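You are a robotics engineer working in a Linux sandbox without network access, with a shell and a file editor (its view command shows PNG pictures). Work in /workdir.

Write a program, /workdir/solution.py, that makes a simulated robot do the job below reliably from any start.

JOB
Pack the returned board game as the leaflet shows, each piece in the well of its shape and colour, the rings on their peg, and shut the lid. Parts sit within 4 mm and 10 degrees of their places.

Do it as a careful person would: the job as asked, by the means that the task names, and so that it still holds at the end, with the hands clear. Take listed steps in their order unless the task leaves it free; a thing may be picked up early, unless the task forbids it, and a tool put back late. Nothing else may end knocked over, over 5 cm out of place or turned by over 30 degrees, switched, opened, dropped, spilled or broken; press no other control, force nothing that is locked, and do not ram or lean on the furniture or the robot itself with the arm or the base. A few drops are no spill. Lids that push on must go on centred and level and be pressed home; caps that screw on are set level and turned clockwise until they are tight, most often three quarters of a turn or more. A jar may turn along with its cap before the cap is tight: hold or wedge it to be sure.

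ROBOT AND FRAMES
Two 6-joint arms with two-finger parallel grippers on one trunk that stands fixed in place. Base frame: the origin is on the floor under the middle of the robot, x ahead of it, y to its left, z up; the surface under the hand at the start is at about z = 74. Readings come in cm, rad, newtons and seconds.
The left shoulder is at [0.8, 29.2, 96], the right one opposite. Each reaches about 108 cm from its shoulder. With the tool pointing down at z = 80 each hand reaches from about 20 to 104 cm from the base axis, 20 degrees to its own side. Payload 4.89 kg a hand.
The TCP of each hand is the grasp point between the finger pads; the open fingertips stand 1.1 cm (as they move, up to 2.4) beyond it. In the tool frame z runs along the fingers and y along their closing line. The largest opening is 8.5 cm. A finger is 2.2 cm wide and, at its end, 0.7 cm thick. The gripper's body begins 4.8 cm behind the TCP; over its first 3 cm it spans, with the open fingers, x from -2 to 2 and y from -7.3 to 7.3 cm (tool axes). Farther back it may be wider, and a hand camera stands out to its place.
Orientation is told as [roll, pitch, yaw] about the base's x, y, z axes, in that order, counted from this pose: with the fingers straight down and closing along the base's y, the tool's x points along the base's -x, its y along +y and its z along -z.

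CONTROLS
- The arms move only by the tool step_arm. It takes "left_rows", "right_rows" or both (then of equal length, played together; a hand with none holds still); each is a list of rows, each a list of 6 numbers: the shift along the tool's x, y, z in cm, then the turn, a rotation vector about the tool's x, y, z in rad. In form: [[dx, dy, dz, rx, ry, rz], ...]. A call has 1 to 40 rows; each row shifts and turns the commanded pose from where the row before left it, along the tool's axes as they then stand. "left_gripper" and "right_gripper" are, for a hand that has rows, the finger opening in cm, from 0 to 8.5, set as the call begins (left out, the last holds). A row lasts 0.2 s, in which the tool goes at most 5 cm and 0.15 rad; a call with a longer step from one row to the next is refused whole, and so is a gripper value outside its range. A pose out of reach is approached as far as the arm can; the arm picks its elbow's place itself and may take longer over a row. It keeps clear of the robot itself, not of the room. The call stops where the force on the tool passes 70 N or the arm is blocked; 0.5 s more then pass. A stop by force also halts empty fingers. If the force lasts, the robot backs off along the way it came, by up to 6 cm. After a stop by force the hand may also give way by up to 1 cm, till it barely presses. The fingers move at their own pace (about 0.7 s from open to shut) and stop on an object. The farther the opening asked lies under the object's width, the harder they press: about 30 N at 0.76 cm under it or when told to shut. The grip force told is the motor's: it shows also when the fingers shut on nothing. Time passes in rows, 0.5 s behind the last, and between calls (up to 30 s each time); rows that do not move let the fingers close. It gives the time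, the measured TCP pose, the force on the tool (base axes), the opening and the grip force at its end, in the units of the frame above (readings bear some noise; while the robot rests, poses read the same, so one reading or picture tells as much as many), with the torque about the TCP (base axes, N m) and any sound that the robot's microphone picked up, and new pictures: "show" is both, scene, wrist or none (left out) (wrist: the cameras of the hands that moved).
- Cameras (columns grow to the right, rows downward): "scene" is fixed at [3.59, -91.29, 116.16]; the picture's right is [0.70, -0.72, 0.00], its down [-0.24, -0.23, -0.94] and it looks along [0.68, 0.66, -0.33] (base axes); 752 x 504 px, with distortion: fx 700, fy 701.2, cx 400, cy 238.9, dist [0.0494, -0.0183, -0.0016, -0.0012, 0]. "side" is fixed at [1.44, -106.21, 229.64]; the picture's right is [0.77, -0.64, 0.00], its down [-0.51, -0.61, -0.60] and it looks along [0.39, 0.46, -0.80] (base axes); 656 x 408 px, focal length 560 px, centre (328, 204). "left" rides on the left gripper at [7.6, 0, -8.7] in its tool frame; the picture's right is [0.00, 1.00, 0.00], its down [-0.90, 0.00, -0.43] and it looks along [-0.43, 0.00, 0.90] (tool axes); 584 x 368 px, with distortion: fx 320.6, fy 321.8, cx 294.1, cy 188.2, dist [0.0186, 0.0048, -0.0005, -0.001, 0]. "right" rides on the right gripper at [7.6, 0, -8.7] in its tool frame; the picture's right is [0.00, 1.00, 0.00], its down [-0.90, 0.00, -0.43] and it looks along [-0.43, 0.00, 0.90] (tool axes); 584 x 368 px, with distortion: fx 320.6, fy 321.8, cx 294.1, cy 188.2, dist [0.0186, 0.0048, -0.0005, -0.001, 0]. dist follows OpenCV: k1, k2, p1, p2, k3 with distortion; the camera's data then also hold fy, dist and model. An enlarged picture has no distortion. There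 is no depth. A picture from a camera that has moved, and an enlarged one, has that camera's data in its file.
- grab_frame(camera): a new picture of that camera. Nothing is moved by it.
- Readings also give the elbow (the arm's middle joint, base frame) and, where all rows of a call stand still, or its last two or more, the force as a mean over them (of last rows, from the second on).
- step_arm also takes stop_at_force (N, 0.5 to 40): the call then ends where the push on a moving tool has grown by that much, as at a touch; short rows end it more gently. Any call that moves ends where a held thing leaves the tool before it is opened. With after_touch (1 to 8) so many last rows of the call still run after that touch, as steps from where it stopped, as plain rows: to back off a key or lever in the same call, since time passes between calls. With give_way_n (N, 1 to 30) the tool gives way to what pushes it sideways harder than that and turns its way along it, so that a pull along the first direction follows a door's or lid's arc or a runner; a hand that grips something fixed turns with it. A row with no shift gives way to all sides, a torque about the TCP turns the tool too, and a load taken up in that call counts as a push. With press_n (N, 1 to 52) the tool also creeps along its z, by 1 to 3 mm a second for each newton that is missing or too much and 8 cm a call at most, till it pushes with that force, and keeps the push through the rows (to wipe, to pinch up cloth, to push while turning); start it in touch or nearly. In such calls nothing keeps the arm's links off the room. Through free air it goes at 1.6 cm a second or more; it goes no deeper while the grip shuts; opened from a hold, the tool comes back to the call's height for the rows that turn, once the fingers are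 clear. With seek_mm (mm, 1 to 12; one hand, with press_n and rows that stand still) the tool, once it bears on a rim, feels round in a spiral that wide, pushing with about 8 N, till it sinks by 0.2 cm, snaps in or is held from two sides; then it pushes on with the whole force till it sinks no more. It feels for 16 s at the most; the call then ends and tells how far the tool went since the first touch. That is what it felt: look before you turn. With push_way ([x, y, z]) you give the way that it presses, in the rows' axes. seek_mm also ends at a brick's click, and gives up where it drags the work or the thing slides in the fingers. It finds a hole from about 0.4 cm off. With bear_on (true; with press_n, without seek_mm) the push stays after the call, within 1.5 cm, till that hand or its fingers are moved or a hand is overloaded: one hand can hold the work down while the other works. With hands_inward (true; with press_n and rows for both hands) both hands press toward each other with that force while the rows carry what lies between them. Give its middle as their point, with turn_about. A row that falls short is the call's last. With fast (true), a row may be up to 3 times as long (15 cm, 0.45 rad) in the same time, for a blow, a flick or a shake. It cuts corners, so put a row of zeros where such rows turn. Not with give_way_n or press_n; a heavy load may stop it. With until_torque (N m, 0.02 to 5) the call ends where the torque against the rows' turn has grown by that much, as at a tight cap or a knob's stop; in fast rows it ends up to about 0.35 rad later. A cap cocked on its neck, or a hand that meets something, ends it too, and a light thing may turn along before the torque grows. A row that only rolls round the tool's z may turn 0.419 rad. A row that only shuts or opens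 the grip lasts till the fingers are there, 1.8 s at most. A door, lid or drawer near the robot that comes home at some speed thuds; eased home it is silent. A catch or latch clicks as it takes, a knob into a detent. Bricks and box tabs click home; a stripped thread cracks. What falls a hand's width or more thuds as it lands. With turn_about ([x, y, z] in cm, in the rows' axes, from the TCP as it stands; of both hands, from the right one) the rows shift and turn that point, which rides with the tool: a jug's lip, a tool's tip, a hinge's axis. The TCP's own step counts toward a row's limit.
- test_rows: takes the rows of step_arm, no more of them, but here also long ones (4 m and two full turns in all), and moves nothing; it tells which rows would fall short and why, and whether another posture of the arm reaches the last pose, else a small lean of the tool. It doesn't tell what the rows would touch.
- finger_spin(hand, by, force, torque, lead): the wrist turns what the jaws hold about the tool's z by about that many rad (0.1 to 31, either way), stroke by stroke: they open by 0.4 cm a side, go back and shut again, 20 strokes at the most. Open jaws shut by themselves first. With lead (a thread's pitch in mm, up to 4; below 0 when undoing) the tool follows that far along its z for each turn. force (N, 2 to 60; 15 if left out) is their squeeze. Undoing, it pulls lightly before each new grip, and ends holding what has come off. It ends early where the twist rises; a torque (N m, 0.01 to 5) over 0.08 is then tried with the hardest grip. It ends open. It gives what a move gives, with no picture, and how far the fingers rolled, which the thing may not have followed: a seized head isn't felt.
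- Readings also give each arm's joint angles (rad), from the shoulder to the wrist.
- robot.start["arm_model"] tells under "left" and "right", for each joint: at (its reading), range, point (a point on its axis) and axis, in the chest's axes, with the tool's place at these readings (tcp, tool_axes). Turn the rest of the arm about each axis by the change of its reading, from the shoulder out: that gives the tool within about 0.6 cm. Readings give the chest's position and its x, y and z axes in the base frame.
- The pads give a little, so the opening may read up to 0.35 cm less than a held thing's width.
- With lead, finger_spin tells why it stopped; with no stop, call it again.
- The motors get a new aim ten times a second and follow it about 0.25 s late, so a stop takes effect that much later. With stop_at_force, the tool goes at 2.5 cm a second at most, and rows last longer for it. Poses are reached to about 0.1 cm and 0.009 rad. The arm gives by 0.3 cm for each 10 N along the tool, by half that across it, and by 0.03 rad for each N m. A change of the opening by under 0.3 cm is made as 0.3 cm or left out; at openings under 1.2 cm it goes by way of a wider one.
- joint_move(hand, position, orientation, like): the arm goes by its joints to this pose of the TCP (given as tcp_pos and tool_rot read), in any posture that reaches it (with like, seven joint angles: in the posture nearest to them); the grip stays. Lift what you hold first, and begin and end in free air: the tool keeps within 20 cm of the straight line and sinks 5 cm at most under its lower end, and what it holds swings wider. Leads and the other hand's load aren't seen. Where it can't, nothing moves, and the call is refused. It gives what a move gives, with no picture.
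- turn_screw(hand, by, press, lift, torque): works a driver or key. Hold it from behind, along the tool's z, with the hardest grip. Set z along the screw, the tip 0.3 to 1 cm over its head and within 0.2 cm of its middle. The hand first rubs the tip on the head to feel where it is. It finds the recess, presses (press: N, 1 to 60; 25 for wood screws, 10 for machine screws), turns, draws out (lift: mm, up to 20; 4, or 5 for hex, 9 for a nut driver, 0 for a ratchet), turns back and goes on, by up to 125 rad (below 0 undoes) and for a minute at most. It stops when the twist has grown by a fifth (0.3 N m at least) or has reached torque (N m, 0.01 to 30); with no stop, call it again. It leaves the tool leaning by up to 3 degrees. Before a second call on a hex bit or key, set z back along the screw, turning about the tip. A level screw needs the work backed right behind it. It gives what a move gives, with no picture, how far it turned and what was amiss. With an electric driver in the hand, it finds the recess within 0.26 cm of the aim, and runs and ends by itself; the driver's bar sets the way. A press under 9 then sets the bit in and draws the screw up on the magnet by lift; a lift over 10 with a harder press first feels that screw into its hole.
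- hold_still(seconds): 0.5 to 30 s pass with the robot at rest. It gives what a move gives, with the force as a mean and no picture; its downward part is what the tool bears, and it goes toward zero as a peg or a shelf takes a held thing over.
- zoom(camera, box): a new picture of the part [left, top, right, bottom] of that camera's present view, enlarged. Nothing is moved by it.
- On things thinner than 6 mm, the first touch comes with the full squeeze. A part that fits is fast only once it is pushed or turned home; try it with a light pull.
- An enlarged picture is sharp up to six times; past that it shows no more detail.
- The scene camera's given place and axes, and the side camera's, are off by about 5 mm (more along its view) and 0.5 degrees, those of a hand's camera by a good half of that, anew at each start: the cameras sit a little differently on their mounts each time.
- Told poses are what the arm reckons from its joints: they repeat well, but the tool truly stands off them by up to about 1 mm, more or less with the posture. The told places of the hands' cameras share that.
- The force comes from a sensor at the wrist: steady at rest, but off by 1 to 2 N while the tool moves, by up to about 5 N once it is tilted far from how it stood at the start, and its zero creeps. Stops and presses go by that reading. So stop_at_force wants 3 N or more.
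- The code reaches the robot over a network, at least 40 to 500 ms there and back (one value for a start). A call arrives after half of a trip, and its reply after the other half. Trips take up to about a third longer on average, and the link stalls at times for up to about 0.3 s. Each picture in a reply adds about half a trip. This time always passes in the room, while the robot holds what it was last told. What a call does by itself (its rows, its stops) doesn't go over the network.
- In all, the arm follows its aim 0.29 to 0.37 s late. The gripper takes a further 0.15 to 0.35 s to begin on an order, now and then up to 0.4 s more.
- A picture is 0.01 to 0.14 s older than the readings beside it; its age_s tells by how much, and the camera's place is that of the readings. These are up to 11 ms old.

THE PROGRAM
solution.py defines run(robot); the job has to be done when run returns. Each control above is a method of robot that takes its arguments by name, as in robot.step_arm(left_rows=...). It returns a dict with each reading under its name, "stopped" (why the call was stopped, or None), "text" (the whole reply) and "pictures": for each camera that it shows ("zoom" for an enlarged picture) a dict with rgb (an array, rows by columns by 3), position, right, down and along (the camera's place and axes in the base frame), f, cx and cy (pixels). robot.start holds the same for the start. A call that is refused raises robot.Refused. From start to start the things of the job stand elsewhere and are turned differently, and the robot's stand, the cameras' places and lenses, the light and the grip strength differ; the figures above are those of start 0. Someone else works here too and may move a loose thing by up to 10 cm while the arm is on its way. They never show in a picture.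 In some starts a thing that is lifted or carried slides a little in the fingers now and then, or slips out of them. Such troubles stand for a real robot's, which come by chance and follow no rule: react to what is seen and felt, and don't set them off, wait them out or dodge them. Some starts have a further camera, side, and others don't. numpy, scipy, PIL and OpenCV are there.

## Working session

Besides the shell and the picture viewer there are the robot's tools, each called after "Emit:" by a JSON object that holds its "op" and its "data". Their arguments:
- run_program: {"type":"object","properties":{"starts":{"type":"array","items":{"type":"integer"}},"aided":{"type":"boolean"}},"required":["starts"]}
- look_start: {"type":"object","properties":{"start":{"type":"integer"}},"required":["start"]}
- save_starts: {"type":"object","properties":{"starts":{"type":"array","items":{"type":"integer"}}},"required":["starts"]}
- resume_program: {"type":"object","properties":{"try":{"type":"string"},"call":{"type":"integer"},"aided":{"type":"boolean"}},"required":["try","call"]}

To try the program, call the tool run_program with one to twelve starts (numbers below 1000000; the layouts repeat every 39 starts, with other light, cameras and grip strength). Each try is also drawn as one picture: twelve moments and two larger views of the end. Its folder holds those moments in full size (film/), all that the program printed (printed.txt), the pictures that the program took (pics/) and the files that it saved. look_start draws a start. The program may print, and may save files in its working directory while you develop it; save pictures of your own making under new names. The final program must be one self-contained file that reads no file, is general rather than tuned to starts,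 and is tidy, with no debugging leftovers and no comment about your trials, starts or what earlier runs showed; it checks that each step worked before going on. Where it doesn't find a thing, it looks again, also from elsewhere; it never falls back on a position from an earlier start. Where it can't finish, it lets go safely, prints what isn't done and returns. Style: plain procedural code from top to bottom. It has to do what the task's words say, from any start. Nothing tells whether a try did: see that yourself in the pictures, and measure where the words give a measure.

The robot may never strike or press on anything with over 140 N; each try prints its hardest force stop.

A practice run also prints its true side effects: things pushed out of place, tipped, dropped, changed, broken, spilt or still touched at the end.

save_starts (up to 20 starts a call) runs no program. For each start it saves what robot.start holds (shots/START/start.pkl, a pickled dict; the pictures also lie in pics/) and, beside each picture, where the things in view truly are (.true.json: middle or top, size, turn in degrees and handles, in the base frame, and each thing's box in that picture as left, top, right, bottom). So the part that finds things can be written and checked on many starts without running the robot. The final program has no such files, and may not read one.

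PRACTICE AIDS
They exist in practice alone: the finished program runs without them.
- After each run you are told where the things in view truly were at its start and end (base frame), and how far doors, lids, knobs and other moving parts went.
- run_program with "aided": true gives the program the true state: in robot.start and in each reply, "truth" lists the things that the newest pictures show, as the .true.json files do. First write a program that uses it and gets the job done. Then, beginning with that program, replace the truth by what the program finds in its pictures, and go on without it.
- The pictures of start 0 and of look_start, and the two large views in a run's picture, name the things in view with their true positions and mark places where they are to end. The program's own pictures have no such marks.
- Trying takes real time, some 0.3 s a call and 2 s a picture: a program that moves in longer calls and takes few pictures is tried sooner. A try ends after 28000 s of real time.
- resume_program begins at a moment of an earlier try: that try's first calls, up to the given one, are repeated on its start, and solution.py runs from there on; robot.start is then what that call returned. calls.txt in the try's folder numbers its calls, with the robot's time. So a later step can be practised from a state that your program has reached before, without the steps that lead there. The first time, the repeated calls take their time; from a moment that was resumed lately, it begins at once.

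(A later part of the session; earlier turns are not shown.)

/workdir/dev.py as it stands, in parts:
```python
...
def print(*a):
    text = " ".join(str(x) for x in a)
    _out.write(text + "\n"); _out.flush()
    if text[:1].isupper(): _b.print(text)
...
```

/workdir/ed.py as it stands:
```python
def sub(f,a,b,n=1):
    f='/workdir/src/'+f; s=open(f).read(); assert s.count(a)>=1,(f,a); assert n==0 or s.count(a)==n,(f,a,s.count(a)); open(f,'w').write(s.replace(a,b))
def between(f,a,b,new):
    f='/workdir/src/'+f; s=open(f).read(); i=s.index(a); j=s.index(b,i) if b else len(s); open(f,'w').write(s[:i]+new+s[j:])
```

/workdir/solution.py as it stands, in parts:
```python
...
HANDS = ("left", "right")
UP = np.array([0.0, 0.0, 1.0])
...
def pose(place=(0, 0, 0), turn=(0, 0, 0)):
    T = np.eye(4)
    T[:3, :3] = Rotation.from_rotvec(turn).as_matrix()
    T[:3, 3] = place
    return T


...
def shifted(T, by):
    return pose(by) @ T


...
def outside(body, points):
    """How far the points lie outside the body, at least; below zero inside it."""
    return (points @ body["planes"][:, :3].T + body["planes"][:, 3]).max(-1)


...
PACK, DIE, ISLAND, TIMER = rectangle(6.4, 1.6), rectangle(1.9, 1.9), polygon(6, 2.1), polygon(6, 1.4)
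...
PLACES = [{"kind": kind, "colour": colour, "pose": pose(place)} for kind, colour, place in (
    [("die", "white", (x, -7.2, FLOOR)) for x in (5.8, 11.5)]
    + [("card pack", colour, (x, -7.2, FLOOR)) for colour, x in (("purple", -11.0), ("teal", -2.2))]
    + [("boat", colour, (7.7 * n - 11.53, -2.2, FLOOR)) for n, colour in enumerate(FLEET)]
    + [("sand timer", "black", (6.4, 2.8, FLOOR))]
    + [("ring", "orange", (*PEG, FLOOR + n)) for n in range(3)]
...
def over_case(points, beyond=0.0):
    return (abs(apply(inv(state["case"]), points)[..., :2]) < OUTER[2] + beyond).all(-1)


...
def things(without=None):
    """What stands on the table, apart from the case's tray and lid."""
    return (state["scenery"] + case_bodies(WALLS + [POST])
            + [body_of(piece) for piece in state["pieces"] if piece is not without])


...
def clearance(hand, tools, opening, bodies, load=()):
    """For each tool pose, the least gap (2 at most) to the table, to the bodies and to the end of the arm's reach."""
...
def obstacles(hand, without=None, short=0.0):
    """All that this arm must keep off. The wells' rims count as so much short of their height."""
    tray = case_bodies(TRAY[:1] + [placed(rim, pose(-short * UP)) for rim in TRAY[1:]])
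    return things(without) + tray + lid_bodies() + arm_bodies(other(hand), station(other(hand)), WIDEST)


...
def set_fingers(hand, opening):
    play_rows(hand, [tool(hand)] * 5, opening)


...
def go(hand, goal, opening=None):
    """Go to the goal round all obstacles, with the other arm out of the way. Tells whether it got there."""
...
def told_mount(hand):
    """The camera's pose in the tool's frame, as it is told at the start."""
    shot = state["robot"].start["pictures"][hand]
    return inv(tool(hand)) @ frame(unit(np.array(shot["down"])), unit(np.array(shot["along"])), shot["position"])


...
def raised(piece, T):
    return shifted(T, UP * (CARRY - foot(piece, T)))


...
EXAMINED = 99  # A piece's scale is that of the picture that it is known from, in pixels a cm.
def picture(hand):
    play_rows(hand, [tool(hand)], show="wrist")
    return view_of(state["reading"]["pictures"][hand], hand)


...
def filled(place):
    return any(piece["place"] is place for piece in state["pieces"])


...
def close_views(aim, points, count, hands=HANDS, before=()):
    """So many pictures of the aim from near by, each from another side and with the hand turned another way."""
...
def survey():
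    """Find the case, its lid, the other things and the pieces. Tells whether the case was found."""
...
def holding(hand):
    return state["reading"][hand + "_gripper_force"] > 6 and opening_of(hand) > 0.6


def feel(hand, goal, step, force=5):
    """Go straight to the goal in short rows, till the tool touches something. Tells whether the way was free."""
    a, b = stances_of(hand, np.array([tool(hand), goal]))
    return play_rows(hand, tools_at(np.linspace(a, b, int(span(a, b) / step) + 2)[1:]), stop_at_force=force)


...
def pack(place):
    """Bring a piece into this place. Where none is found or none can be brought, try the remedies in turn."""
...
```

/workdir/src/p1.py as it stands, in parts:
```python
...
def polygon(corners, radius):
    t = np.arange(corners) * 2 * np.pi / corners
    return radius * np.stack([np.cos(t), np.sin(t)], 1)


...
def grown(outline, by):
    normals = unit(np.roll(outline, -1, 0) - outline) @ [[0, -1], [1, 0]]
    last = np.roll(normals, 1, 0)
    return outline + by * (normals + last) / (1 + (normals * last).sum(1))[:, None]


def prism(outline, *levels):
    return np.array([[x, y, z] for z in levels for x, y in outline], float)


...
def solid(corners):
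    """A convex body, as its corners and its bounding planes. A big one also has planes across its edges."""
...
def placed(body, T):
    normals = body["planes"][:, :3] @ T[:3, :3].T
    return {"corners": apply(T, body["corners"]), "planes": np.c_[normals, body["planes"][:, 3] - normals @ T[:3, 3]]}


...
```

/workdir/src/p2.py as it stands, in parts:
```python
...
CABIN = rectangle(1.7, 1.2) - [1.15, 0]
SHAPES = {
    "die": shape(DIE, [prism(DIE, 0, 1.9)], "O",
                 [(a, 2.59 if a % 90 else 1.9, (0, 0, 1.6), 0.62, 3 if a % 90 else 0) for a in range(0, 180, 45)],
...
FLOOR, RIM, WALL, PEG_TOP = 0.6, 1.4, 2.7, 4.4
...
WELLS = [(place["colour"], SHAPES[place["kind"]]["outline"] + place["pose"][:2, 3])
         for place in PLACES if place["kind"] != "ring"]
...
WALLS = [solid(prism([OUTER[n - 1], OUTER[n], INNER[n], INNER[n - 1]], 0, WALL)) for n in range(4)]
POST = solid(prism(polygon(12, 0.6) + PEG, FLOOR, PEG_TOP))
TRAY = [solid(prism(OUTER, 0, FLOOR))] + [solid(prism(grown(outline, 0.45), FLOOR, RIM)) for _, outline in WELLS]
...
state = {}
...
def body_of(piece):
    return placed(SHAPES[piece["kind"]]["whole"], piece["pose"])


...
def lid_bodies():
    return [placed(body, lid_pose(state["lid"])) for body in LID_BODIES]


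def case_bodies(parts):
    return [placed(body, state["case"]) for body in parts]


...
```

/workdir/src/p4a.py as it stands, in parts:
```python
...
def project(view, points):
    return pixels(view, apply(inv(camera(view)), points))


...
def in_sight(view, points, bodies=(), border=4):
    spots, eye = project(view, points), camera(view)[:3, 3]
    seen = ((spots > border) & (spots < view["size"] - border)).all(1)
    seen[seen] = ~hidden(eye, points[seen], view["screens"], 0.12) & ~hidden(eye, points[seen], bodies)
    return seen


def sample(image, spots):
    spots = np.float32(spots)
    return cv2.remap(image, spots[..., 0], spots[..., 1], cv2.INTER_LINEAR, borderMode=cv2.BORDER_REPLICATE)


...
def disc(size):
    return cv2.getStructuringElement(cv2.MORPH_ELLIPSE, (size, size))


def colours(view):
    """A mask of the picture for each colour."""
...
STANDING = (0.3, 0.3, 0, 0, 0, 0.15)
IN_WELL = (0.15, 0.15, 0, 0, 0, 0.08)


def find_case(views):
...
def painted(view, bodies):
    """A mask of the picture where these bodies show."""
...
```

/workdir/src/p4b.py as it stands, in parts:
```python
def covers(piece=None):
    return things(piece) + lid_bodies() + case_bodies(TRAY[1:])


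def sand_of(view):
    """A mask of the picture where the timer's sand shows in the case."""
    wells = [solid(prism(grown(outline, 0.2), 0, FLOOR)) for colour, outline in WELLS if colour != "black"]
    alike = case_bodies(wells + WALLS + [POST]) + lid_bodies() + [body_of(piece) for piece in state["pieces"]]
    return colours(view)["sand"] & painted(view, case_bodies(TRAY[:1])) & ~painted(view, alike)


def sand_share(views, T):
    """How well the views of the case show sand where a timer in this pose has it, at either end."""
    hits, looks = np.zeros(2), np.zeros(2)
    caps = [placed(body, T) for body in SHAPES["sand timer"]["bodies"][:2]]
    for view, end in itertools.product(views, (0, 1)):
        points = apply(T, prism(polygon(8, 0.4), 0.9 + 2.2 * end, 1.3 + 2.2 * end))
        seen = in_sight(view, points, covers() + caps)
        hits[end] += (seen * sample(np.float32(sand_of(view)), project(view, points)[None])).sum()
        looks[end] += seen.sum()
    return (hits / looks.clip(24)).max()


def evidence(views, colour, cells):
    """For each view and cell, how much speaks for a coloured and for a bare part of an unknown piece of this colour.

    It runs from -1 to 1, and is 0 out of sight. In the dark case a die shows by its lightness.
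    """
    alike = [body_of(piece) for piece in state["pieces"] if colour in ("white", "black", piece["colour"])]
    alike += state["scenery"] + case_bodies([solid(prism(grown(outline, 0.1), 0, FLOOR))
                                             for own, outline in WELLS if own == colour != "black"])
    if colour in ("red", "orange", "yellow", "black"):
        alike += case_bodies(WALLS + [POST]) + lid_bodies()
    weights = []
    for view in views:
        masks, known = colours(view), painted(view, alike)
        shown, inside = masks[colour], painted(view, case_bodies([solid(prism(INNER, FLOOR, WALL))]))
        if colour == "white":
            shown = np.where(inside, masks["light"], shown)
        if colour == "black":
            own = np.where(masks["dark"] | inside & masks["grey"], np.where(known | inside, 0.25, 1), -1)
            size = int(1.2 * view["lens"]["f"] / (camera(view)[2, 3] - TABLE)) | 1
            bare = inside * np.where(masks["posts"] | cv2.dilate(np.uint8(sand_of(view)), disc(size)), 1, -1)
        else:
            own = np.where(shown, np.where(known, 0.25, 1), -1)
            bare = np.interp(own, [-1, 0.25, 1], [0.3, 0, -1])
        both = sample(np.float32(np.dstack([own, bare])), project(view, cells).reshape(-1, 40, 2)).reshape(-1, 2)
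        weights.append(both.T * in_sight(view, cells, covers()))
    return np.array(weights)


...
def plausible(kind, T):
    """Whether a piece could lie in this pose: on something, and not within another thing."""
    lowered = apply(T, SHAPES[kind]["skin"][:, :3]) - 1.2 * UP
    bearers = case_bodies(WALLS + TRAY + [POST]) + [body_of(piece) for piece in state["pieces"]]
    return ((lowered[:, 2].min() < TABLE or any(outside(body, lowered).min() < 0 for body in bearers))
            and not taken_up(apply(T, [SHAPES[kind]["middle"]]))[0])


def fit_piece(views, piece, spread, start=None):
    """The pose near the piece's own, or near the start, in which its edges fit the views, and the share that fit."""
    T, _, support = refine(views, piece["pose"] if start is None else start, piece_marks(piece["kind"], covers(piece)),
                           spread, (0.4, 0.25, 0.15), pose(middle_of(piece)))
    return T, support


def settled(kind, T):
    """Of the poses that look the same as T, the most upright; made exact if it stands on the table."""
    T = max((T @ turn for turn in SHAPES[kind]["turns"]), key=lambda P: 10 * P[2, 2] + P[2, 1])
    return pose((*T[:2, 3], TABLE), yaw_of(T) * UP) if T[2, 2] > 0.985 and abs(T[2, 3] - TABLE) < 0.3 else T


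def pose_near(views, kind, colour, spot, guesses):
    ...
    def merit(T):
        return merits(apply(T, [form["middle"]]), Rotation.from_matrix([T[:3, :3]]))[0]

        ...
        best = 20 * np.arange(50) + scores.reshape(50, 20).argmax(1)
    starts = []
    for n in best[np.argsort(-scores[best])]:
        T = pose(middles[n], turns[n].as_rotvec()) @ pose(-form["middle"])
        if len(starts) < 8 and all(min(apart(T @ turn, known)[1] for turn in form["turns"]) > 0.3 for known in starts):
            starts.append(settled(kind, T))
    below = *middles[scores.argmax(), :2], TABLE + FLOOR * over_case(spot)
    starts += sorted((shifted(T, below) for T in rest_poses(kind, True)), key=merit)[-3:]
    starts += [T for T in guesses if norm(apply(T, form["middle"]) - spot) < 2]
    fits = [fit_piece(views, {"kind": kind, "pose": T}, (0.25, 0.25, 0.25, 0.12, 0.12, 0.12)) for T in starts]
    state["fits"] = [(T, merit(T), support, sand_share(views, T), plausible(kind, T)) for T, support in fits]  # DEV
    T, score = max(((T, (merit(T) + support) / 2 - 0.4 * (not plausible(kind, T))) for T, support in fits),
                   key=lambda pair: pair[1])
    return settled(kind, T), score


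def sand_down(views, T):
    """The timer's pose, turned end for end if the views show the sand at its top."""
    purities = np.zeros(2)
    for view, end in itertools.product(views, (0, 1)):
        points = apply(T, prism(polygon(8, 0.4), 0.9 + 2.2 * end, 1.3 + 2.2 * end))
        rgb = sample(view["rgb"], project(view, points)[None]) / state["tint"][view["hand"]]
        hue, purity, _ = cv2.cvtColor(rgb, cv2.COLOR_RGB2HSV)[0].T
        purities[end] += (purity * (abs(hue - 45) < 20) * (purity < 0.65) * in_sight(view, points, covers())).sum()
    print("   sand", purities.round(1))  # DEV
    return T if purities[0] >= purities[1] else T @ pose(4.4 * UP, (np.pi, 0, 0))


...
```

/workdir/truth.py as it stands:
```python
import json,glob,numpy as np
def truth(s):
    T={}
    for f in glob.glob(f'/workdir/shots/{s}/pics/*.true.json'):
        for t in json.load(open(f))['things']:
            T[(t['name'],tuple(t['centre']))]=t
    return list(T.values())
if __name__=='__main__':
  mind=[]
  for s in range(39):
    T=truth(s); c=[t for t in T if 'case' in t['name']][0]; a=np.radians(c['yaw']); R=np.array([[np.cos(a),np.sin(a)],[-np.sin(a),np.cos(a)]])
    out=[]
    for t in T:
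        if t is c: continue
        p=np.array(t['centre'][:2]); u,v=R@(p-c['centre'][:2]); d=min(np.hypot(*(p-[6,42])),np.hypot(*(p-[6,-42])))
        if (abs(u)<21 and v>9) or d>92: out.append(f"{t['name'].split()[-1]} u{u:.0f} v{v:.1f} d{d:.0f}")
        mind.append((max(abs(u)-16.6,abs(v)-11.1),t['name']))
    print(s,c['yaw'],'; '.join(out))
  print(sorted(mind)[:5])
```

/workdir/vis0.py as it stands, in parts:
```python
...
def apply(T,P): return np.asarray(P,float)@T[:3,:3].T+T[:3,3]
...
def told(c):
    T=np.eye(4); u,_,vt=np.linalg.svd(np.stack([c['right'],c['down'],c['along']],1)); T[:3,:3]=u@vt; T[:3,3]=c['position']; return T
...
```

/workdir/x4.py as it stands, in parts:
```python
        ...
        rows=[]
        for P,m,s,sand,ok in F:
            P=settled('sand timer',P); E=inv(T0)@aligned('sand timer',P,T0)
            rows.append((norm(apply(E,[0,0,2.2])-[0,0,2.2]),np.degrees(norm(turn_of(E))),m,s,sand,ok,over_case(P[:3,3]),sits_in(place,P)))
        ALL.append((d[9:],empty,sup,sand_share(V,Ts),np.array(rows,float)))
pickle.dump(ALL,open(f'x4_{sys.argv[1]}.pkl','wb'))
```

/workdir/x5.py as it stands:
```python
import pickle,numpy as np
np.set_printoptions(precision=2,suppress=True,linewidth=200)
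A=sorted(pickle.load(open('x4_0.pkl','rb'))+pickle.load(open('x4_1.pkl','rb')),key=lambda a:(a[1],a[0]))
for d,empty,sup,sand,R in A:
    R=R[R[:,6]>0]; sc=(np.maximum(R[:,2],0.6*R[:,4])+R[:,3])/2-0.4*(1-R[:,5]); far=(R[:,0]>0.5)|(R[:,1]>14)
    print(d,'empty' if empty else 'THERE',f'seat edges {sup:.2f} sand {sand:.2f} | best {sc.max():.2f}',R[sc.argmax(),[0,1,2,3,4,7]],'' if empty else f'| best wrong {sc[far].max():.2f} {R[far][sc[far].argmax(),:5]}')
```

```bash
cd /workdir && python3 - <<'E'
from ed import *
between('p4b.py','def sand_of(','def evidence(','''def sand_of(view):
    """A map of the picture: 1 where the timer's sand shows in the case, -1 where not, 0 where that can't be told."""
    wells = [solid(prism(grown(outline, 0.2), 0, FLOOR)) for colour, outline in WELLS if colour != "black"]
    alike = case_bodies(wells + WALLS + [POST]) + lid_bodies() + [body_of(piece) for piece in state["pieces"]]
    return np.float32(2 * colours(view)["sand"] - 1) * (painted(view, case_bodies(TRAY[:1])) & ~painted(view, alike))


def sand_shares(views, poses):
    """For each pose of the timer in the case, how much of its sand the views show there, at whichever end."""
    hits, looks = np.zeros((2, len(poses), 2))
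    for view in views:
        sand = sand_of(view)
        for (n, T), end in itertools.product(enumerate(poses), (0, 1)):
            points, caps = apply(T, SAND[end]), [placed(cap, T) for cap in SHAPES["sand timer"]["bodies"][:2]]
            shown = sample(sand, project(view, points)[None]) * in_sight(view, points, covers() + caps)
            hits[n, end] += shown.clip(0).sum()
            looks[n, end] += abs(shown).sum()
    return (hits / looks.clip(24)).max(1)


''')
sub('p4b.py','cv2.dilate(np.uint8(sand_of(view)), disc(size))','cv2.dilate(np.uint8(sand_of(view) > 0), disc(size))')
sub('p4b.py','points = apply(T, prism(polygon(8, 0.4), 0.9 + 2.2 * end, 1.3 + 2.2 * end))','points = apply(T, SAND[end])')
sub('p2.py','''SHAPES = {
''','''SAND = prism(polygon(8, 0.4), 0.9, 1.3), prism(polygon(8, 0.4), 3.1, 3.5)
SHAPES = {
''')
between('p4b.py','''    starts += [T for T in guesses if norm''','def sand_down','''    guesses = [T for T in guesses if norm(apply(T, form["middle"]) - spot) < 2]
    trials = [(T, ANY_WAY, 0) for T in starts + guesses]
    trials += [(T, IN_WELL, 0.1) for T in guesses if kind == "sand timer"]
    poses, supports = zip(*[fit_piece(views, {"kind": kind, "pose": T}, spread) for T, spread, _ in trials])
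    scores = np.array([merit(T) + support + bonus - 0.8 * (not plausible(kind, T))
                       for T, support, (_, _, bonus) in zip(poses, supports, trials)])
    if kind == "sand timer":
        scores += sand_shares(views, poses).clip(max=0.4)
    state["fits"] = [(T, merit(T), support, sand, plausible(kind, T), bonus) for T, support, sand, (_, _, bonus) in zip(poses, supports, sand_shares(views, poses), trials)] if kind == "sand timer" else []  # DEV
    return settled(kind, poses[scores.argmax()]), scores.max() / 2


''')
sub('p4a.py','''IN_WELL = (0.15, 0.15, 0, 0, 0, 0.08)
''','''IN_WELL = (0.15, 0.15, 0, 0, 0, 0.08)
ANY_WAY = (0.25, 0.25, 0.25, 0.12, 0.12, 0.12)
''')
E
sed -i 's/for P,m,s,sand,ok in F:/for P,m,s,sand,ok,b in F:/; s/sits_in(place,P)))/sits_in(place,P),b))/; s/sand_share(V,Ts)/sand_shares(V,[Ts])[0]/' x4.py
sed -i 's/sc=(np.maximum(R\[:,2\],0.6\*R\[:,4\])+R\[:,3\])\/2/sc=(R[:,2]+R[:,4].clip(max=.4)+R[:,3]+R[:,8])\/2/; s/\[0,1,2,3,4,7\]/[0,1,2,3,4,7,8]/' x5.py
export OMP_NUM_THREADS=1; time (python3 x4.py 0 & python3 x4.py 1 ; wait); python3 x5.py | cut -c1-170; cat mk.sh
```

```text
108 THERE seat edges 0.69 sand 0.36 | best 0.62 [0.09 1.2  0.1  0.69 0.36 1.   0.1 ] | best wrong 0.46 [ 0.05 16.2   0.09  0.44  0.48]
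108 THERE seat edges 0.59 sand 0.12 | best 0.55 [0.23 7.5  0.09 0.63 0.37 0.   0.  ] | best wrong 0.50 [ 0.1  14.11  0.07  0.52  0.56]
109 THERE seat edges 0.82 sand 0.75 | best 0.70 [0.08 1.23 0.09 0.82 0.75 1.   0.1 ] | best wrong 0.58 [0.73 8.68 0.12 0.64 0.79]
110 THERE seat edges 0.67 sand 0.67 | best 0.64 [0.08 1.08 0.11 0.67 0.67 1.   0.1 ] | best wrong 0.57 [ 0.18 30.22  0.11  0.64  0.91]
111 THERE seat edges 0.77 sand 1.00 | best 0.68 [0.08 0.21 0.1  0.77 1.   1.   0.1 ] | best wrong 0.62 [0.54 5.78 0.34 0.5  0.88]
112 THERE seat edges 0.62 sand 0.42 | best 0.60 [0.03 0.3  0.09 0.62 0.42 1.   0.1 ] | best wrong 0.51 [ 0.16 16.87  0.08  0.54  0.67]
112 THERE seat edges 0.73 sand 0.93 | best 0.65 [0.11 1.83 0.08 0.73 0.93 1.   0.1 ] | best wrong 0.64 [0.58 9.04 0.33 0.54 0.64]
113 THERE seat edges 0.64 sand 0.67 | best 0.62 [0.08 0.14 0.11 0.64 0.67 1.   0.1 ] | best wrong 0.54 [ 0.42 17.63  0.09  0.59  0.63]
114 THERE seat edges 0.55 sand 0.54 | best 0.56 [0.09 0.79 0.08 0.55 0.54 1.   0.1 ] | best wrong 0.53 [ 0.15 21.26  0.09  0.56  0.42]
115 THERE seat edges 0.77 sand 0.62 | best 0.70 [0.17 3.05 0.11 0.89 0.42 1.   0.  ] | best wrong 0.58 [ 0.14 26.05  0.1   0.66  0.71]
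116 THERE seat edges 0.54 sand 0.87 | best 0.59 [0.15 1.45 0.14 0.54 0.87 1.   0.1 ] | best wrong 0.53 [ 0.43 25.19  0.23  0.43  0.79]
117 THERE seat edges 0.58 sand 0.61 | best 0.61 [0.03 1.11 0.14 0.58 0.61 1.   0.1 ] | best wrong 0.54 [ 0.44 23.5   0.13  0.55  0.51]
118 THERE seat edges 0.71 sand 0.54 | best 0.66 [ 0.34 10.59  0.26  0.66  0.79  0.    0.  ] | best wrong 0.58 [ 0.31 19.1   0.09  0.67  0.63]
119 THERE seat edges 0.70 sand 0.79 | best 0.65 [0.02 2.05 0.1  0.7  0.79 1.   0.1 ] | best wrong 0.56 [ 0.13 20.08  0.11  0.61  1.  ]
108 empty seat edges 0.24 sand 0.00 | best 0.10 [ 0.91 26.41 -0.08  0.28  0.    0.    0.  ] 
108 empty seat edges 0.22 sand 0.00 | best 0.15 [ 0.84 11.   -0.07  0.36  0.    0.    0.  ] 
109 empty seat edges 0.31 sand 0.00 | best 0.12 [ 0.97 40.51 -0.19  0.43  0.    0.    0.  ] 
109 empty seat edges 0.33 sand 0.00 | best 0.08 [ 0.88 21.25 -0.14  0.3   0.    0.    0.  ] 
110 empty seat edges 0.24 sand 0.00 | best 0.10 [ 0.95 23.6  -0.11  0.31  0.    0.    0.  ] 
110 empty seat edges 0.20 sand 0.00 | best 0.10 [ 0.04  4.23 -0.1   0.2   0.    1.    0.1 ] 
111 empty seat edges 0.22 sand 0.00 | best 0.10 [ 0.94 14.49 -0.17  0.37  0.    0.    0.  ] 
111 empty seat edges 0.22 sand 0.00 | best 0.10 [ 0.85 12.29 -0.06  0.27  0.    0.    0.  ] 
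112 empty seat edges 0.27 sand 0.00 | best 0.08 [ 6.59 28.28 -0.12  0.28  0.    0.    0.  ] 
112 empty seat edges 0.32 sand 0.00 | best 0.10 [ 1.16 20.49 -0.12  0.32  0.    0.    0.  ] 
113 empty seat edges 0.34 sand 0.00 | best 0.16 [ 0.71 18.82 -0.06  0.37  0.    0.    0.  ] 
113 empty seat edges 0.21 sand 0.00 | best 0.14 [ 1.06 21.77 -0.01  0.3   0.    0.    0.  ] 
114 empty seat edges 0.22 sand 0.00 | best 0.08 [ 0.69 28.97 -0.15  0.31  0.    0.    0.  ] 
114 empty seat edges 0.24 sand 0.00 | best 0.15 [ 0.76 18.7  -0.06  0.36  0.    0.    0.  ] 
115 empty seat edges 0.23 sand 0.00 | best 0.12 [ 1.16 20.73 -0.17  0.4   0.    0.    0.  ] 
115 empty seat edges 0.25 sand 0.00 | best 0.12 [ 0.22  9.95 -0.1   0.35  0.    0.    0.  ] 
116 empty seat edges 0.19 sand 0.00 | best 0.10 [ 0.8 23.5 -0.1  0.3  0.   0.   0. ] 
116 empty seat edges 0.22 sand 0.00 | best 0.12 [ 0.86 19.63 -0.11  0.36  0.    0.    0.  ] 
117 empty seat edges 0.22 sand 0.00 | best 0.16 [ 0.75  9.52 -0.09  0.41  0.    0.    0.  ] 
117 empty seat edges 0.26 sand 0.00 | best 0.16 [10.35 89.45 -0.21  0.53  0.    0.    0.  ] 
118 empty seat edges 0.27 sand 0.00 | best 0.10 [ 1.   24.63 -0.14  0.33  0.    0.    0.  ] 
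118 empty seat edges 0.20 sand 0.00 | best 0.10 [ 0.56  8.73 -0.13  0.33  0.    1.    0.  ] 
119 empty seat edges 0.21 sand 0.00 | best 0.08 [ 0.05  6.77 -0.14  0.21  0.    1.    0.1 ] 
119 empty seat edges 0.23 sand 0.00 | best 0.11 [ 0.88 12.49 -0.06  0.28  0.    0.    0.  ] 
#!/bin/bash
cd /workdir; ./build.sh src/p4*.py src/p5.py src/p6.py src/p7.py src/p8.py src/p8b.py src/p9.py
real	3m55.262s
user	6m41.005s
sys	0m13.992s
```

```bash
cd /workdir && cat build.sh fin.sh; cat > timer_test.py <<'E'

# ---- timer test
_cases, _locate, _deliver2, _mode = [], locate, deliver, {"next": None, "n": 0}
def _truth():
    for name, k, r in state["robot"].log[::-1][:14]:
        for t in r.get("truth") or []:
            if "timer" in t["name"]: return t
def locate(views, kind, colour, aim, places):
    snap = _pickle.dumps({a: b for a, b in state.items() if a not in ("robot", "reading", "fits")})
    T, score = _locate(views, kind, colour, aim, places)
    if kind == "sand timer":
        t = _truth(); mid = apply(T, [0, 0, 2.2])
        c = t and [v for k, v in t.items() if k in ("middle", "centre", "center")]
        err = round(float(norm(mid - c[0])), 2) if c else None
        print("   TIMER", len(_cases), "views", len(views), "score", round(score, 2), "err", err, "up", round(T[2, 2], 2), "at", apply(inv(state["case"]), mid).round(1), "true", c and apply(inv(state["case"]), c[0]).round(1))
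        _cases.append({"state": snap, "aim": aim, "T": T, "score": score, "truth": t, "views": [
            {**{a: b for a, b in v.items() if a not in ("rgb", "masks")}, "lens": {**v["lens"], "rgb": cv2.imencode(".png", v["lens"]["rgb"])[1]}} for v in views]})
    return T, score
def deliver(plan, place):
    hand = plan["hand"]; piece = state["load"][hand]
    if _mode["next"] is not None and piece["kind"] == "sand timer" and holding(hand):
        mode, _mode["next"] = _mode["next"], None
        rng = np.random.default_rng(int(state["case"][0, 3] * 1000) + len(state["robot"].log))
        for _ in range(30):
            a = rng.uniform(0, 6.28); way = np.array([np.cos(a), np.sin(a), 0])
            off, h, yaw = [(rng.uniform(0, 0.2) * way, rng.uniform(1, 4), 0), (rng.uniform(0.35, 0.9) * way, 0, rng.normal() * 0.2),
                           (rng.uniform(3, 7) * way, 0, rng.uniform(-.5, .5)), (rng.uniform(1, 4) * way, 5, rng.uniform(-.5, .5))][mode]
            goal = shifted(plan["goal"] @ pose(turn=yaw * UP), off)
            top = raised(piece, goal) @ piece["grasp"]; low = shifted(goal, max(h, 0.8) * UP) @ piece["grasp"]
            near = min(outside(b, apply(goal, [[0, 0, 1.5]]))[0] for b in things(piece))
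            if near > 1.6 and over_case(goal[:3, 3], -2) and clearance(hand, np.array([top, low]), 3.4, obstacles(hand, piece)).min() > 0.2 and go(hand, top):
                feel(hand, shifted(goal, h * UP) @ piece["grasp"], 0.25, 4)
                print("   TESTDROP", mode); set_fingers(hand, plan["width"] + 0.9); break
    return _deliver2(plan, place)
def _run(robot):
    state.update(robot=robot, reading=robot.start, pieces=[], scenery=[], tint={}, lid=np.radians(115), tries=0,
                 load=dict.fromkeys(HANDS), blocked=False, dice=np.random.default_rng(0))
    state.update({"mount": {hand: told_mount(hand) for hand in HANDS}, "lid holders": {}, "last seen": {}, "case lost": False})
    survey()
    for place in PLACES[6:8]: pack(place)
    try:
        for n in range(7):
            _mode["next"] = [0, 1, 2, 3, 1, 2, 3][n]
            pack(PLACES[8]); v = picture("left"); close_views(apply(state["case"], (6.4, 2.8, 2)), apply(state["case"], [(6.4, 2.8, 1)]), 1)
            t = _truth(); c = t and [v for k, v in t.items() if k in ("middle", "centre", "center")]
            print("Round", n, "filled", filled(PLACES[8]), c and apply(inv(state["case"] @ PLACES[8]["pose"]), c[0]).round(1), "calls", len(robot.log))
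            if not filled(PLACES[8]): break
            [p for p in state["pieces"] if p["place"] is PLACES[8]][0].update(place=None, scale=EXAMINED)
    finally:
        _pickle.dump(_cases, open("cases.pkl", "wb")); robot.log = [(a, b, {}) for a, b, c in robot.log]; robot.states = {}
E
cp solution.py final_037.py; python3 - <<'E'
import json,glob
print(json.load(open(sorted(glob.glob('/workdir/shots/0/**/*.true.json',recursive=True))[0]))[:2] if glob.glob('/workdir/shots/0/**/*.true.json',recursive=True) else open('/workdir/truth.py').read())
E
```

```text
#!/bin/bash
# joins the parts and the recorder; DROPS = share of test drops
cd /workdir; cat src/p1.py src/p2.py src/p3.py "$@" dev.py | sed "s/DROP = DROPS/DROP = ${DROPS:-0}/; s/COCK = COCKS/COCK = ${COCK:-0}/; s/^BUDGET = 1000/BUDGET = ${BUDGET:-1000}/" > solution.py; python3 -m py_compile solution.py
#!/bin/bash
cd /workdir; cat src/p1.py src/p2.py src/p3.py src/p4a.py src/p4b.py src/p5.py src/p6.py src/p7.py src/p8.py src/p8b.py src/p9.py | grep -v '# DEV$' > ${1:-solution.py}; python3 -m py_compile ${1:-solution.py}Traceback (most recent call last):
  File "<stdin>", line 2, in <module>
KeyError: slice(None, 2, None)
```

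```bash
cd /workdir; ls -la | head -100; wc -l solution.py src/*; cat mk.sh fin.sh; cat timer_test.py
```

```text
total 51324
drwxr-xr-x  19 agent agent     4096 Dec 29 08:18 .
drwxr-xr-x  22 root  root      4096 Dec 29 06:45 ..
drwxr-xr-x   2 agent agent     4096 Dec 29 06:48 __pycache__
-rw-r--r--   1 agent agent     1711 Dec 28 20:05 a1.py
-rw-r--r--   1 agent agent      634 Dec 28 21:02 a2.py
-rw-r--r--   1 agent agent      935 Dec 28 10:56 ba0.pkl
-rw-r--r--   1 agent agent     4183 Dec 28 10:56 ba_case.py
-rw-r--r--   1 agent agent     4248 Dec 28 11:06 ba_piece.py
-rwxr-xr-x   1 agent agent      306 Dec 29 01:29 build.sh
-rw-r--r--   1 agent agent     1279 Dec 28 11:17 c1.py
-rw-r--r--   1 agent agent      902 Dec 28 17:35 c10.py
-rw-r--r--   1 agent agent     2040 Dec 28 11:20 c2.py
-rw-r--r--   1 agent agent      843 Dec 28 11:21 c3.py
-rw-r--r--   1 agent agent     1570 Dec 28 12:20 c4.py
-rw-r--r--   1 agent agent      552 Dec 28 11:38 c5.py
-rw-r--r--   1 agent agent      898 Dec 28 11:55 c6.py
-rw-r--r--   1 agent agent      129 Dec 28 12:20 c7.py
-rw-r--r--   1 agent agent     1051 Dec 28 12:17 c8.py
-rw-r--r--   1 agent agent     1287 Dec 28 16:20 c9.py
-rw-r--r--   1 agent agent      398 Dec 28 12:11 calls.py
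-rw-r--r--   1 agent agent      917 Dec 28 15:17 crops.py
-rw-r--r--   1 agent agent     3626 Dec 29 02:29 dev.py
-rw-r--r--   1 agent agent     8724 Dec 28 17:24 e1.py
-rw-r--r--   1 agent agent     4116 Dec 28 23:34 e10.py
-rw-r--r--   1 agent agent     1237 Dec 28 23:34 e11.py
-rw-r--r--   1 agent agent     1157 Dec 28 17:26 e2.py
-rw-r--r--   1 agent agent    17011 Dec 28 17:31 e3.py
-rw-r--r--   1 agent agent     4996 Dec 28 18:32 e4.py
-rw-r--r--   1 agent agent     6687 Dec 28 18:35 e5.py
-rw-r--r--   1 agent agent     4510 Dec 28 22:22 e6.py
-rw-r--r--   1 agent agent     1536 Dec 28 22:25 e7.py
-rw-r--r--   1 agent agent     4380 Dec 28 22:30 e8.py
-rw-r--r--   1 agent agent     1457 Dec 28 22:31 e9.py
-rw-r--r--   1 agent agent      321 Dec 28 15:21 ed.py
-rw-r--r--   1 agent agent     1893 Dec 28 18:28 f1.py
-rw-r--r--   1 agent agent      880 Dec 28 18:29 f2.py
-rw-r--r--   1 agent agent     2448 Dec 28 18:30 f3.py
-rw-r--r--   1 agent agent      426 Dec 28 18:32 f4.py
-rw-r--r--   1 agent agent     1538 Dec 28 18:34 f5.py
-rw-r--r--   1 agent agent      516 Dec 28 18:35 f6.py
-rwxr-xr-x   1 agent agent      222 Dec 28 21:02 fin.sh
-rw-r--r--   1 agent agent   107122 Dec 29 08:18 final_037.py
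-rw-r--r--   1 agent agent     1191 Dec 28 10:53 g.py
-rw-r--r--   1 agent agent     1064 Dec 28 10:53 g2.py
-rw-r--r--   1 agent agent      801 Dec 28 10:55 g3.py
-rw-r--r--   1 agent agent     1691 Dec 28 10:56 g4.py
-rw-r--r--   1 agent agent     1561 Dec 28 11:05 g5.py
-rw-r--r--   1 agent agent      622 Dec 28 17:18 h2.py
-rw-r--r--   1 agent agent     1758 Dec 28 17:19 h3.py
-rw-r--r--   1 agent agent      645 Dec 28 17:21 h4.py
-rw-r--r--   1 agent agent     1651 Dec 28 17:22 h5.py
-rw-r--r--   1 agent agent     1260 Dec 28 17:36 h6.py
-rw-r--r--   1 agent agent      517 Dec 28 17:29 h7.py
-rw-r--r--   1 agent agent     1692 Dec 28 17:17 hard.py
-rw-r--r--   1 agent agent      683 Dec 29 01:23 ih.py
-rw-r--r--   1 agent agent      454 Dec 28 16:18 leant.py
-rw-r--r--   1 agent agent     1675 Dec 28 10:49 lib0.py
-rw-r--r--   1 agent agent      701 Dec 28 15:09 link.py
-rw-r--r--   1 agent agent     1629 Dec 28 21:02 lint.py
-rw-r--r--   1 agent agent      347 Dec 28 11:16 logs.py
-rw-r--r--   1 agent agent     1745 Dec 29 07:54 meas.py
-rwxr-xr-x   1 agent agent      108 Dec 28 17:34 mk.sh
-rw-r--r--   1 agent agent      634 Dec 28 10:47 mont.py
-rw-r--r--   1 agent agent      634 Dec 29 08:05 o1.txt
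-rw-r--r--   1 agent agent      573 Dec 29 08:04 o2.txt
-rw-r--r--   1 agent agent     1931 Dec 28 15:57 odd.py
-rw-r--r--   1 agent agent     2751 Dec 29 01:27 off.py
drwxr-xr-x   2 agent agent     4096 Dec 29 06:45 pics
-rw-r--r--   1 agent agent      309 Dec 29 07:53 pm.py
-rw-r--r--   1 agent agent     1610 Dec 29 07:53 pv.py
-rwxr-xr-x   1 agent agent      692 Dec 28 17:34 resume.sh
drwxr-xr-x 187 agent agent     4096 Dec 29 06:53 runs
-rw-r--r--   1 agent agent   179679 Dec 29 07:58 s038.pkl
-rw-r--r--   1 agent agent      569 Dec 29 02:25 sc.py
-rw-r--r--   1 agent agent      265 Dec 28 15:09 see.py
drwxr-xr-x  41 agent agent     4096 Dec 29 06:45 shots
-rw-r--r--   1 agent agent      268 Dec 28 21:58 show.sh
-rw-r--r--   1 agent agent   107122 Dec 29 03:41 solution.py
drwxr-xr-x   2 agent agent     4096 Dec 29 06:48 src
drwxr-xr-x   2 agent agent     4096 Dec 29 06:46 src_v1
drwxr-xr-x   2 agent agent     4096 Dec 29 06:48 src_v10
drwxr-xr-x   2 agent agent     4096 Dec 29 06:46 src_v2
drwxr-xr-x   2 agent agent     4096 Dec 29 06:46 src_v3
drwxr-xr-x   2 agent agent     4096 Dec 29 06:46 src_v4
drwxr-xr-x   2 agent agent     4096 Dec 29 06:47 src_v5
drwxr-xr-x   2 agent agent     4096 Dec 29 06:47 src_v6
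drwxr-xr-x   2 agent agent     4096 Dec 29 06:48 src_v7
drwxr-xr-x   2 agent agent     4096 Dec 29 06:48 src_v8
drwxr-xr-x   2 agent agent     4096 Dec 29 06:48 src_v9
drwxr-xr-x   3 agent agent     4096 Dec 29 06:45 start0
-rw-r--r--   1 agent agent      783 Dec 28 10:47 stats.py
-rw-r--r--   1 agent agent      480 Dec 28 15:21 t1.py
-rw-r--r--   1 agent agent      408 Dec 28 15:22 t2.py
-rw-r--r--   1 agent agent     1423 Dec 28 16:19 t3.py
-rw-r--r--   1 agent agent      964 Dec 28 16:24 t4.py
-rw-r--r--   1 agent agent     1757 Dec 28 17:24 t5.py
-rw-r--r--   1 agent agent     1226 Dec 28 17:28 t6.py
-rw-r--r--   1 agent agent     1600 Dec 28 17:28 t7.py
-rw-r--r--   1 agent agent     2181 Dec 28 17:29 t8.py
  2195 solution.py
   163 src/p1.py
   141 src/p2.py
   246 src/p3.py
   411 src/p4a.py
   164 src/p4b.py
   198 src/p5.py
   294 src/p6.py
   237 src/p7.py
   174 src/p8.py
   158 src/p8b.py
    83 src/p9.py
    11 src/t_run.py
    11 src/t_survey.py
  4486 total
#!/bin/bash
cd /workdir; ./build.sh src/p4*.py src/p5.py src/p6.py src/p7.py src/p8.py src/p8b.py src/p9.py
#!/bin/bash
cd /workdir; cat src/p1.py src/p2.py src/p3.py src/p4a.py src/p4b.py src/p5.py src/p6.py src/p7.py src/p8.py src/p8b.py src/p9.py | grep -v '# DEV$' > ${1:-solution.py}; python3 -m py_compile ${1:-solution.py}

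# ---- timer test
_cases, _locate, _deliver2, _mode = [], locate, deliver, {"next": None, "n": 0}
def _truth():
    for name, k, r in state["robot"].log[::-1][:14]:
        for t in r.get("truth") or []:
            if "timer" in t["name"]: return t
def locate(views, kind, colour, aim, places):
    snap = _pickle.dumps({a: b for a, b in state.items() if a not in ("robot", "reading", "fits")})
    T, score = _locate(views, kind, colour, aim, places)
    if kind == "sand timer":
        t = _truth(); mid = apply(T, [0, 0, 2.2])
        c = t and [v for k, v in t.items() if k in ("middle", "centre", "center")]
        err = round(float(norm(mid - c[0])), 2) if c else None
        print("   TIMER", len(_cases), "views", len(views), "score", round(score, 2), "err", err, "up", round(T[2, 2], 2), "at", apply(inv(state["case"]), mid).round(1), "true", c and apply(inv(state["case"]), c[0]).round(1))
        _cases.append({"state": snap, "aim": aim, "T": T, "score": score, "truth": t, "views": [
            {**{a: b for a, b in v.items() if a not in ("rgb", "masks")}, "lens": {**v["lens"], "rgb": cv2.imencode(".png", v["lens"]["rgb"])[1]}} for v in views]})
    return T, score
def deliver(plan, place):
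    hand = plan["hand"]; piece = state["load"][hand]
    if _mode["next"] is not None and piece["kind"] == "sand timer" and holding(hand):
        mode, _mode["next"] = _mode["next"], None
        rng = np.random.default_rng(int(state["case"][0, 3] * 1000) + len(state["robot"].log))
        for _ in range(30):
            a = rng.uniform(0, 6.28); way = np.array([np.cos(a), np.sin(a), 0])
            off, h, yaw = [(rng.uniform(0, 0.2) * way, rng.uniform(1, 4), 0), (rng.uniform(0.35, 0.9) * way, 0, rng.normal() * 0.2),
                           (rng.uniform(3, 7) * way, 0, rng.uniform(-.5, .5)), (rng.uniform(1, 4) * way, 5, rng.uniform(-.5, .5))][mode]
            goal = shifted(plan["goal"] @ pose(turn=yaw * UP), off)
            top = raised(piece, goal) @ piece["grasp"]; low = shifted(goal, max(h, 0.8) * UP) @ piece["grasp"]
            near = min(outside(b, apply(goal, [[0, 0, 1.5]]))[0] for b in things(piece))
            if near > 1.6 and over_case(goal[:3, 3], -2) and clearance(hand, np.array([top, low]), 3.4, obstacles(hand, piece)).min() > 0.2 and go(hand, top):
                feel(hand, shifted(goal, h * UP) @ piece["grasp"], 0.25, 4)
                print("   TESTDROP", mode); set_fingers(hand, plan["width"] + 0.9); break
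    return _deliver2(plan, place)
def _run(robot):
    state.update(robot=robot, reading=robot.start, pieces=[], scenery=[], tint={}, lid=np.radians(115), tries=0,
                 load=dict.fromkeys(HANDS), blocked=False, dice=np.random.default_rng(0))
    state.update({"mount": {hand: told_mount(hand) for hand in HANDS}, "lid holders": {}, "last seen": {}, "case lost": False})
    survey()
    for place in PLACES[6:8]: pack(place)
    try:
        for n in range(7):
            _mode["next"] = [0, 1, 2, 3, 1, 2, 3][n]
            pack(PLACES[8]); v = picture("left"); close_views(apply(state["case"], (6.4, 2.8, 2)), apply(state["case"], [(6.4, 2.8, 1)]), 1)
            t = _truth(); c = t and [v for k, v in t.items() if k in ("middle", "centre", "center")]
            print("Round", n, "filled", filled(PLACES[8]), c and apply(inv(state["case"] @ PLACES[8]["pose"]), c[0]).round(1), "calls", len(robot.log))
            if not filled(PLACES[8]): break
            [p for p in state["pieces"] if p["place"] is PLACES[8]][0].update(place=None, scale=EXAMINED)
    finally:
        _pickle.dump(_cases, open("cases.pkl", "wb")); robot.log = [(a, b, {}) for a, b, c in robot.log]; robot.states = {}
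```

```bash
cd /workdir; cat truth.py; ls shots | head -5; ls shots/0/pics 2>/dev/null; ls -d runs/* tries/* 2>/dev/null | tail -5; cmp solution.py final_037.py && echo same
```

```text
import json,glob,numpy as np
def truth(s):
    T={}
    for f in glob.glob(f'/workdir/shots/{s}/pics/*.true.json'):
        for t in json.load(open(f))['things']:
            T[(t['name'],tuple(t['centre']))]=t
    return list(T.values())
if __name__=='__main__':
  mind=[]
  for s in range(39):
    T=truth(s); c=[t for t in T if 'case' in t['name']][0]; a=np.radians(c['yaw']); R=np.array([[np.cos(a),np.sin(a)],[-np.sin(a),np.cos(a)]])
    out=[]
    for t in T:
        if t is c: continue
        p=np.array(t['centre'][:2]); u,v=R@(p-c['centre'][:2]); d=min(np.hypot(*(p-[6,42])),np.hypot(*(p-[6,-42])))
        if (abs(u)<21 and v>9) or d>92: out.append(f"{t['name'].split()[-1]} u{u:.0f} v{v:.1f} d{d:.0f}")
        mind.append((max(abs(u)-16.6,abs(v)-11.1),t['name']))
    print(s,c['yaw'],'; '.join(out))
  print(sorted(mind)[:5])
0
1
10
11
12
000_left.json
000_left.png
000_left.true.json
000_right.json
000_right.png
000_right.true.json
000_scene.json
000_scene.png
000_scene.true.json
000_side.json
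000_side.png
000_side.true.json
runs/038_start115
runs/038_start116
runs/038_start117
runs/038_start118
runs/038_start119
same
```

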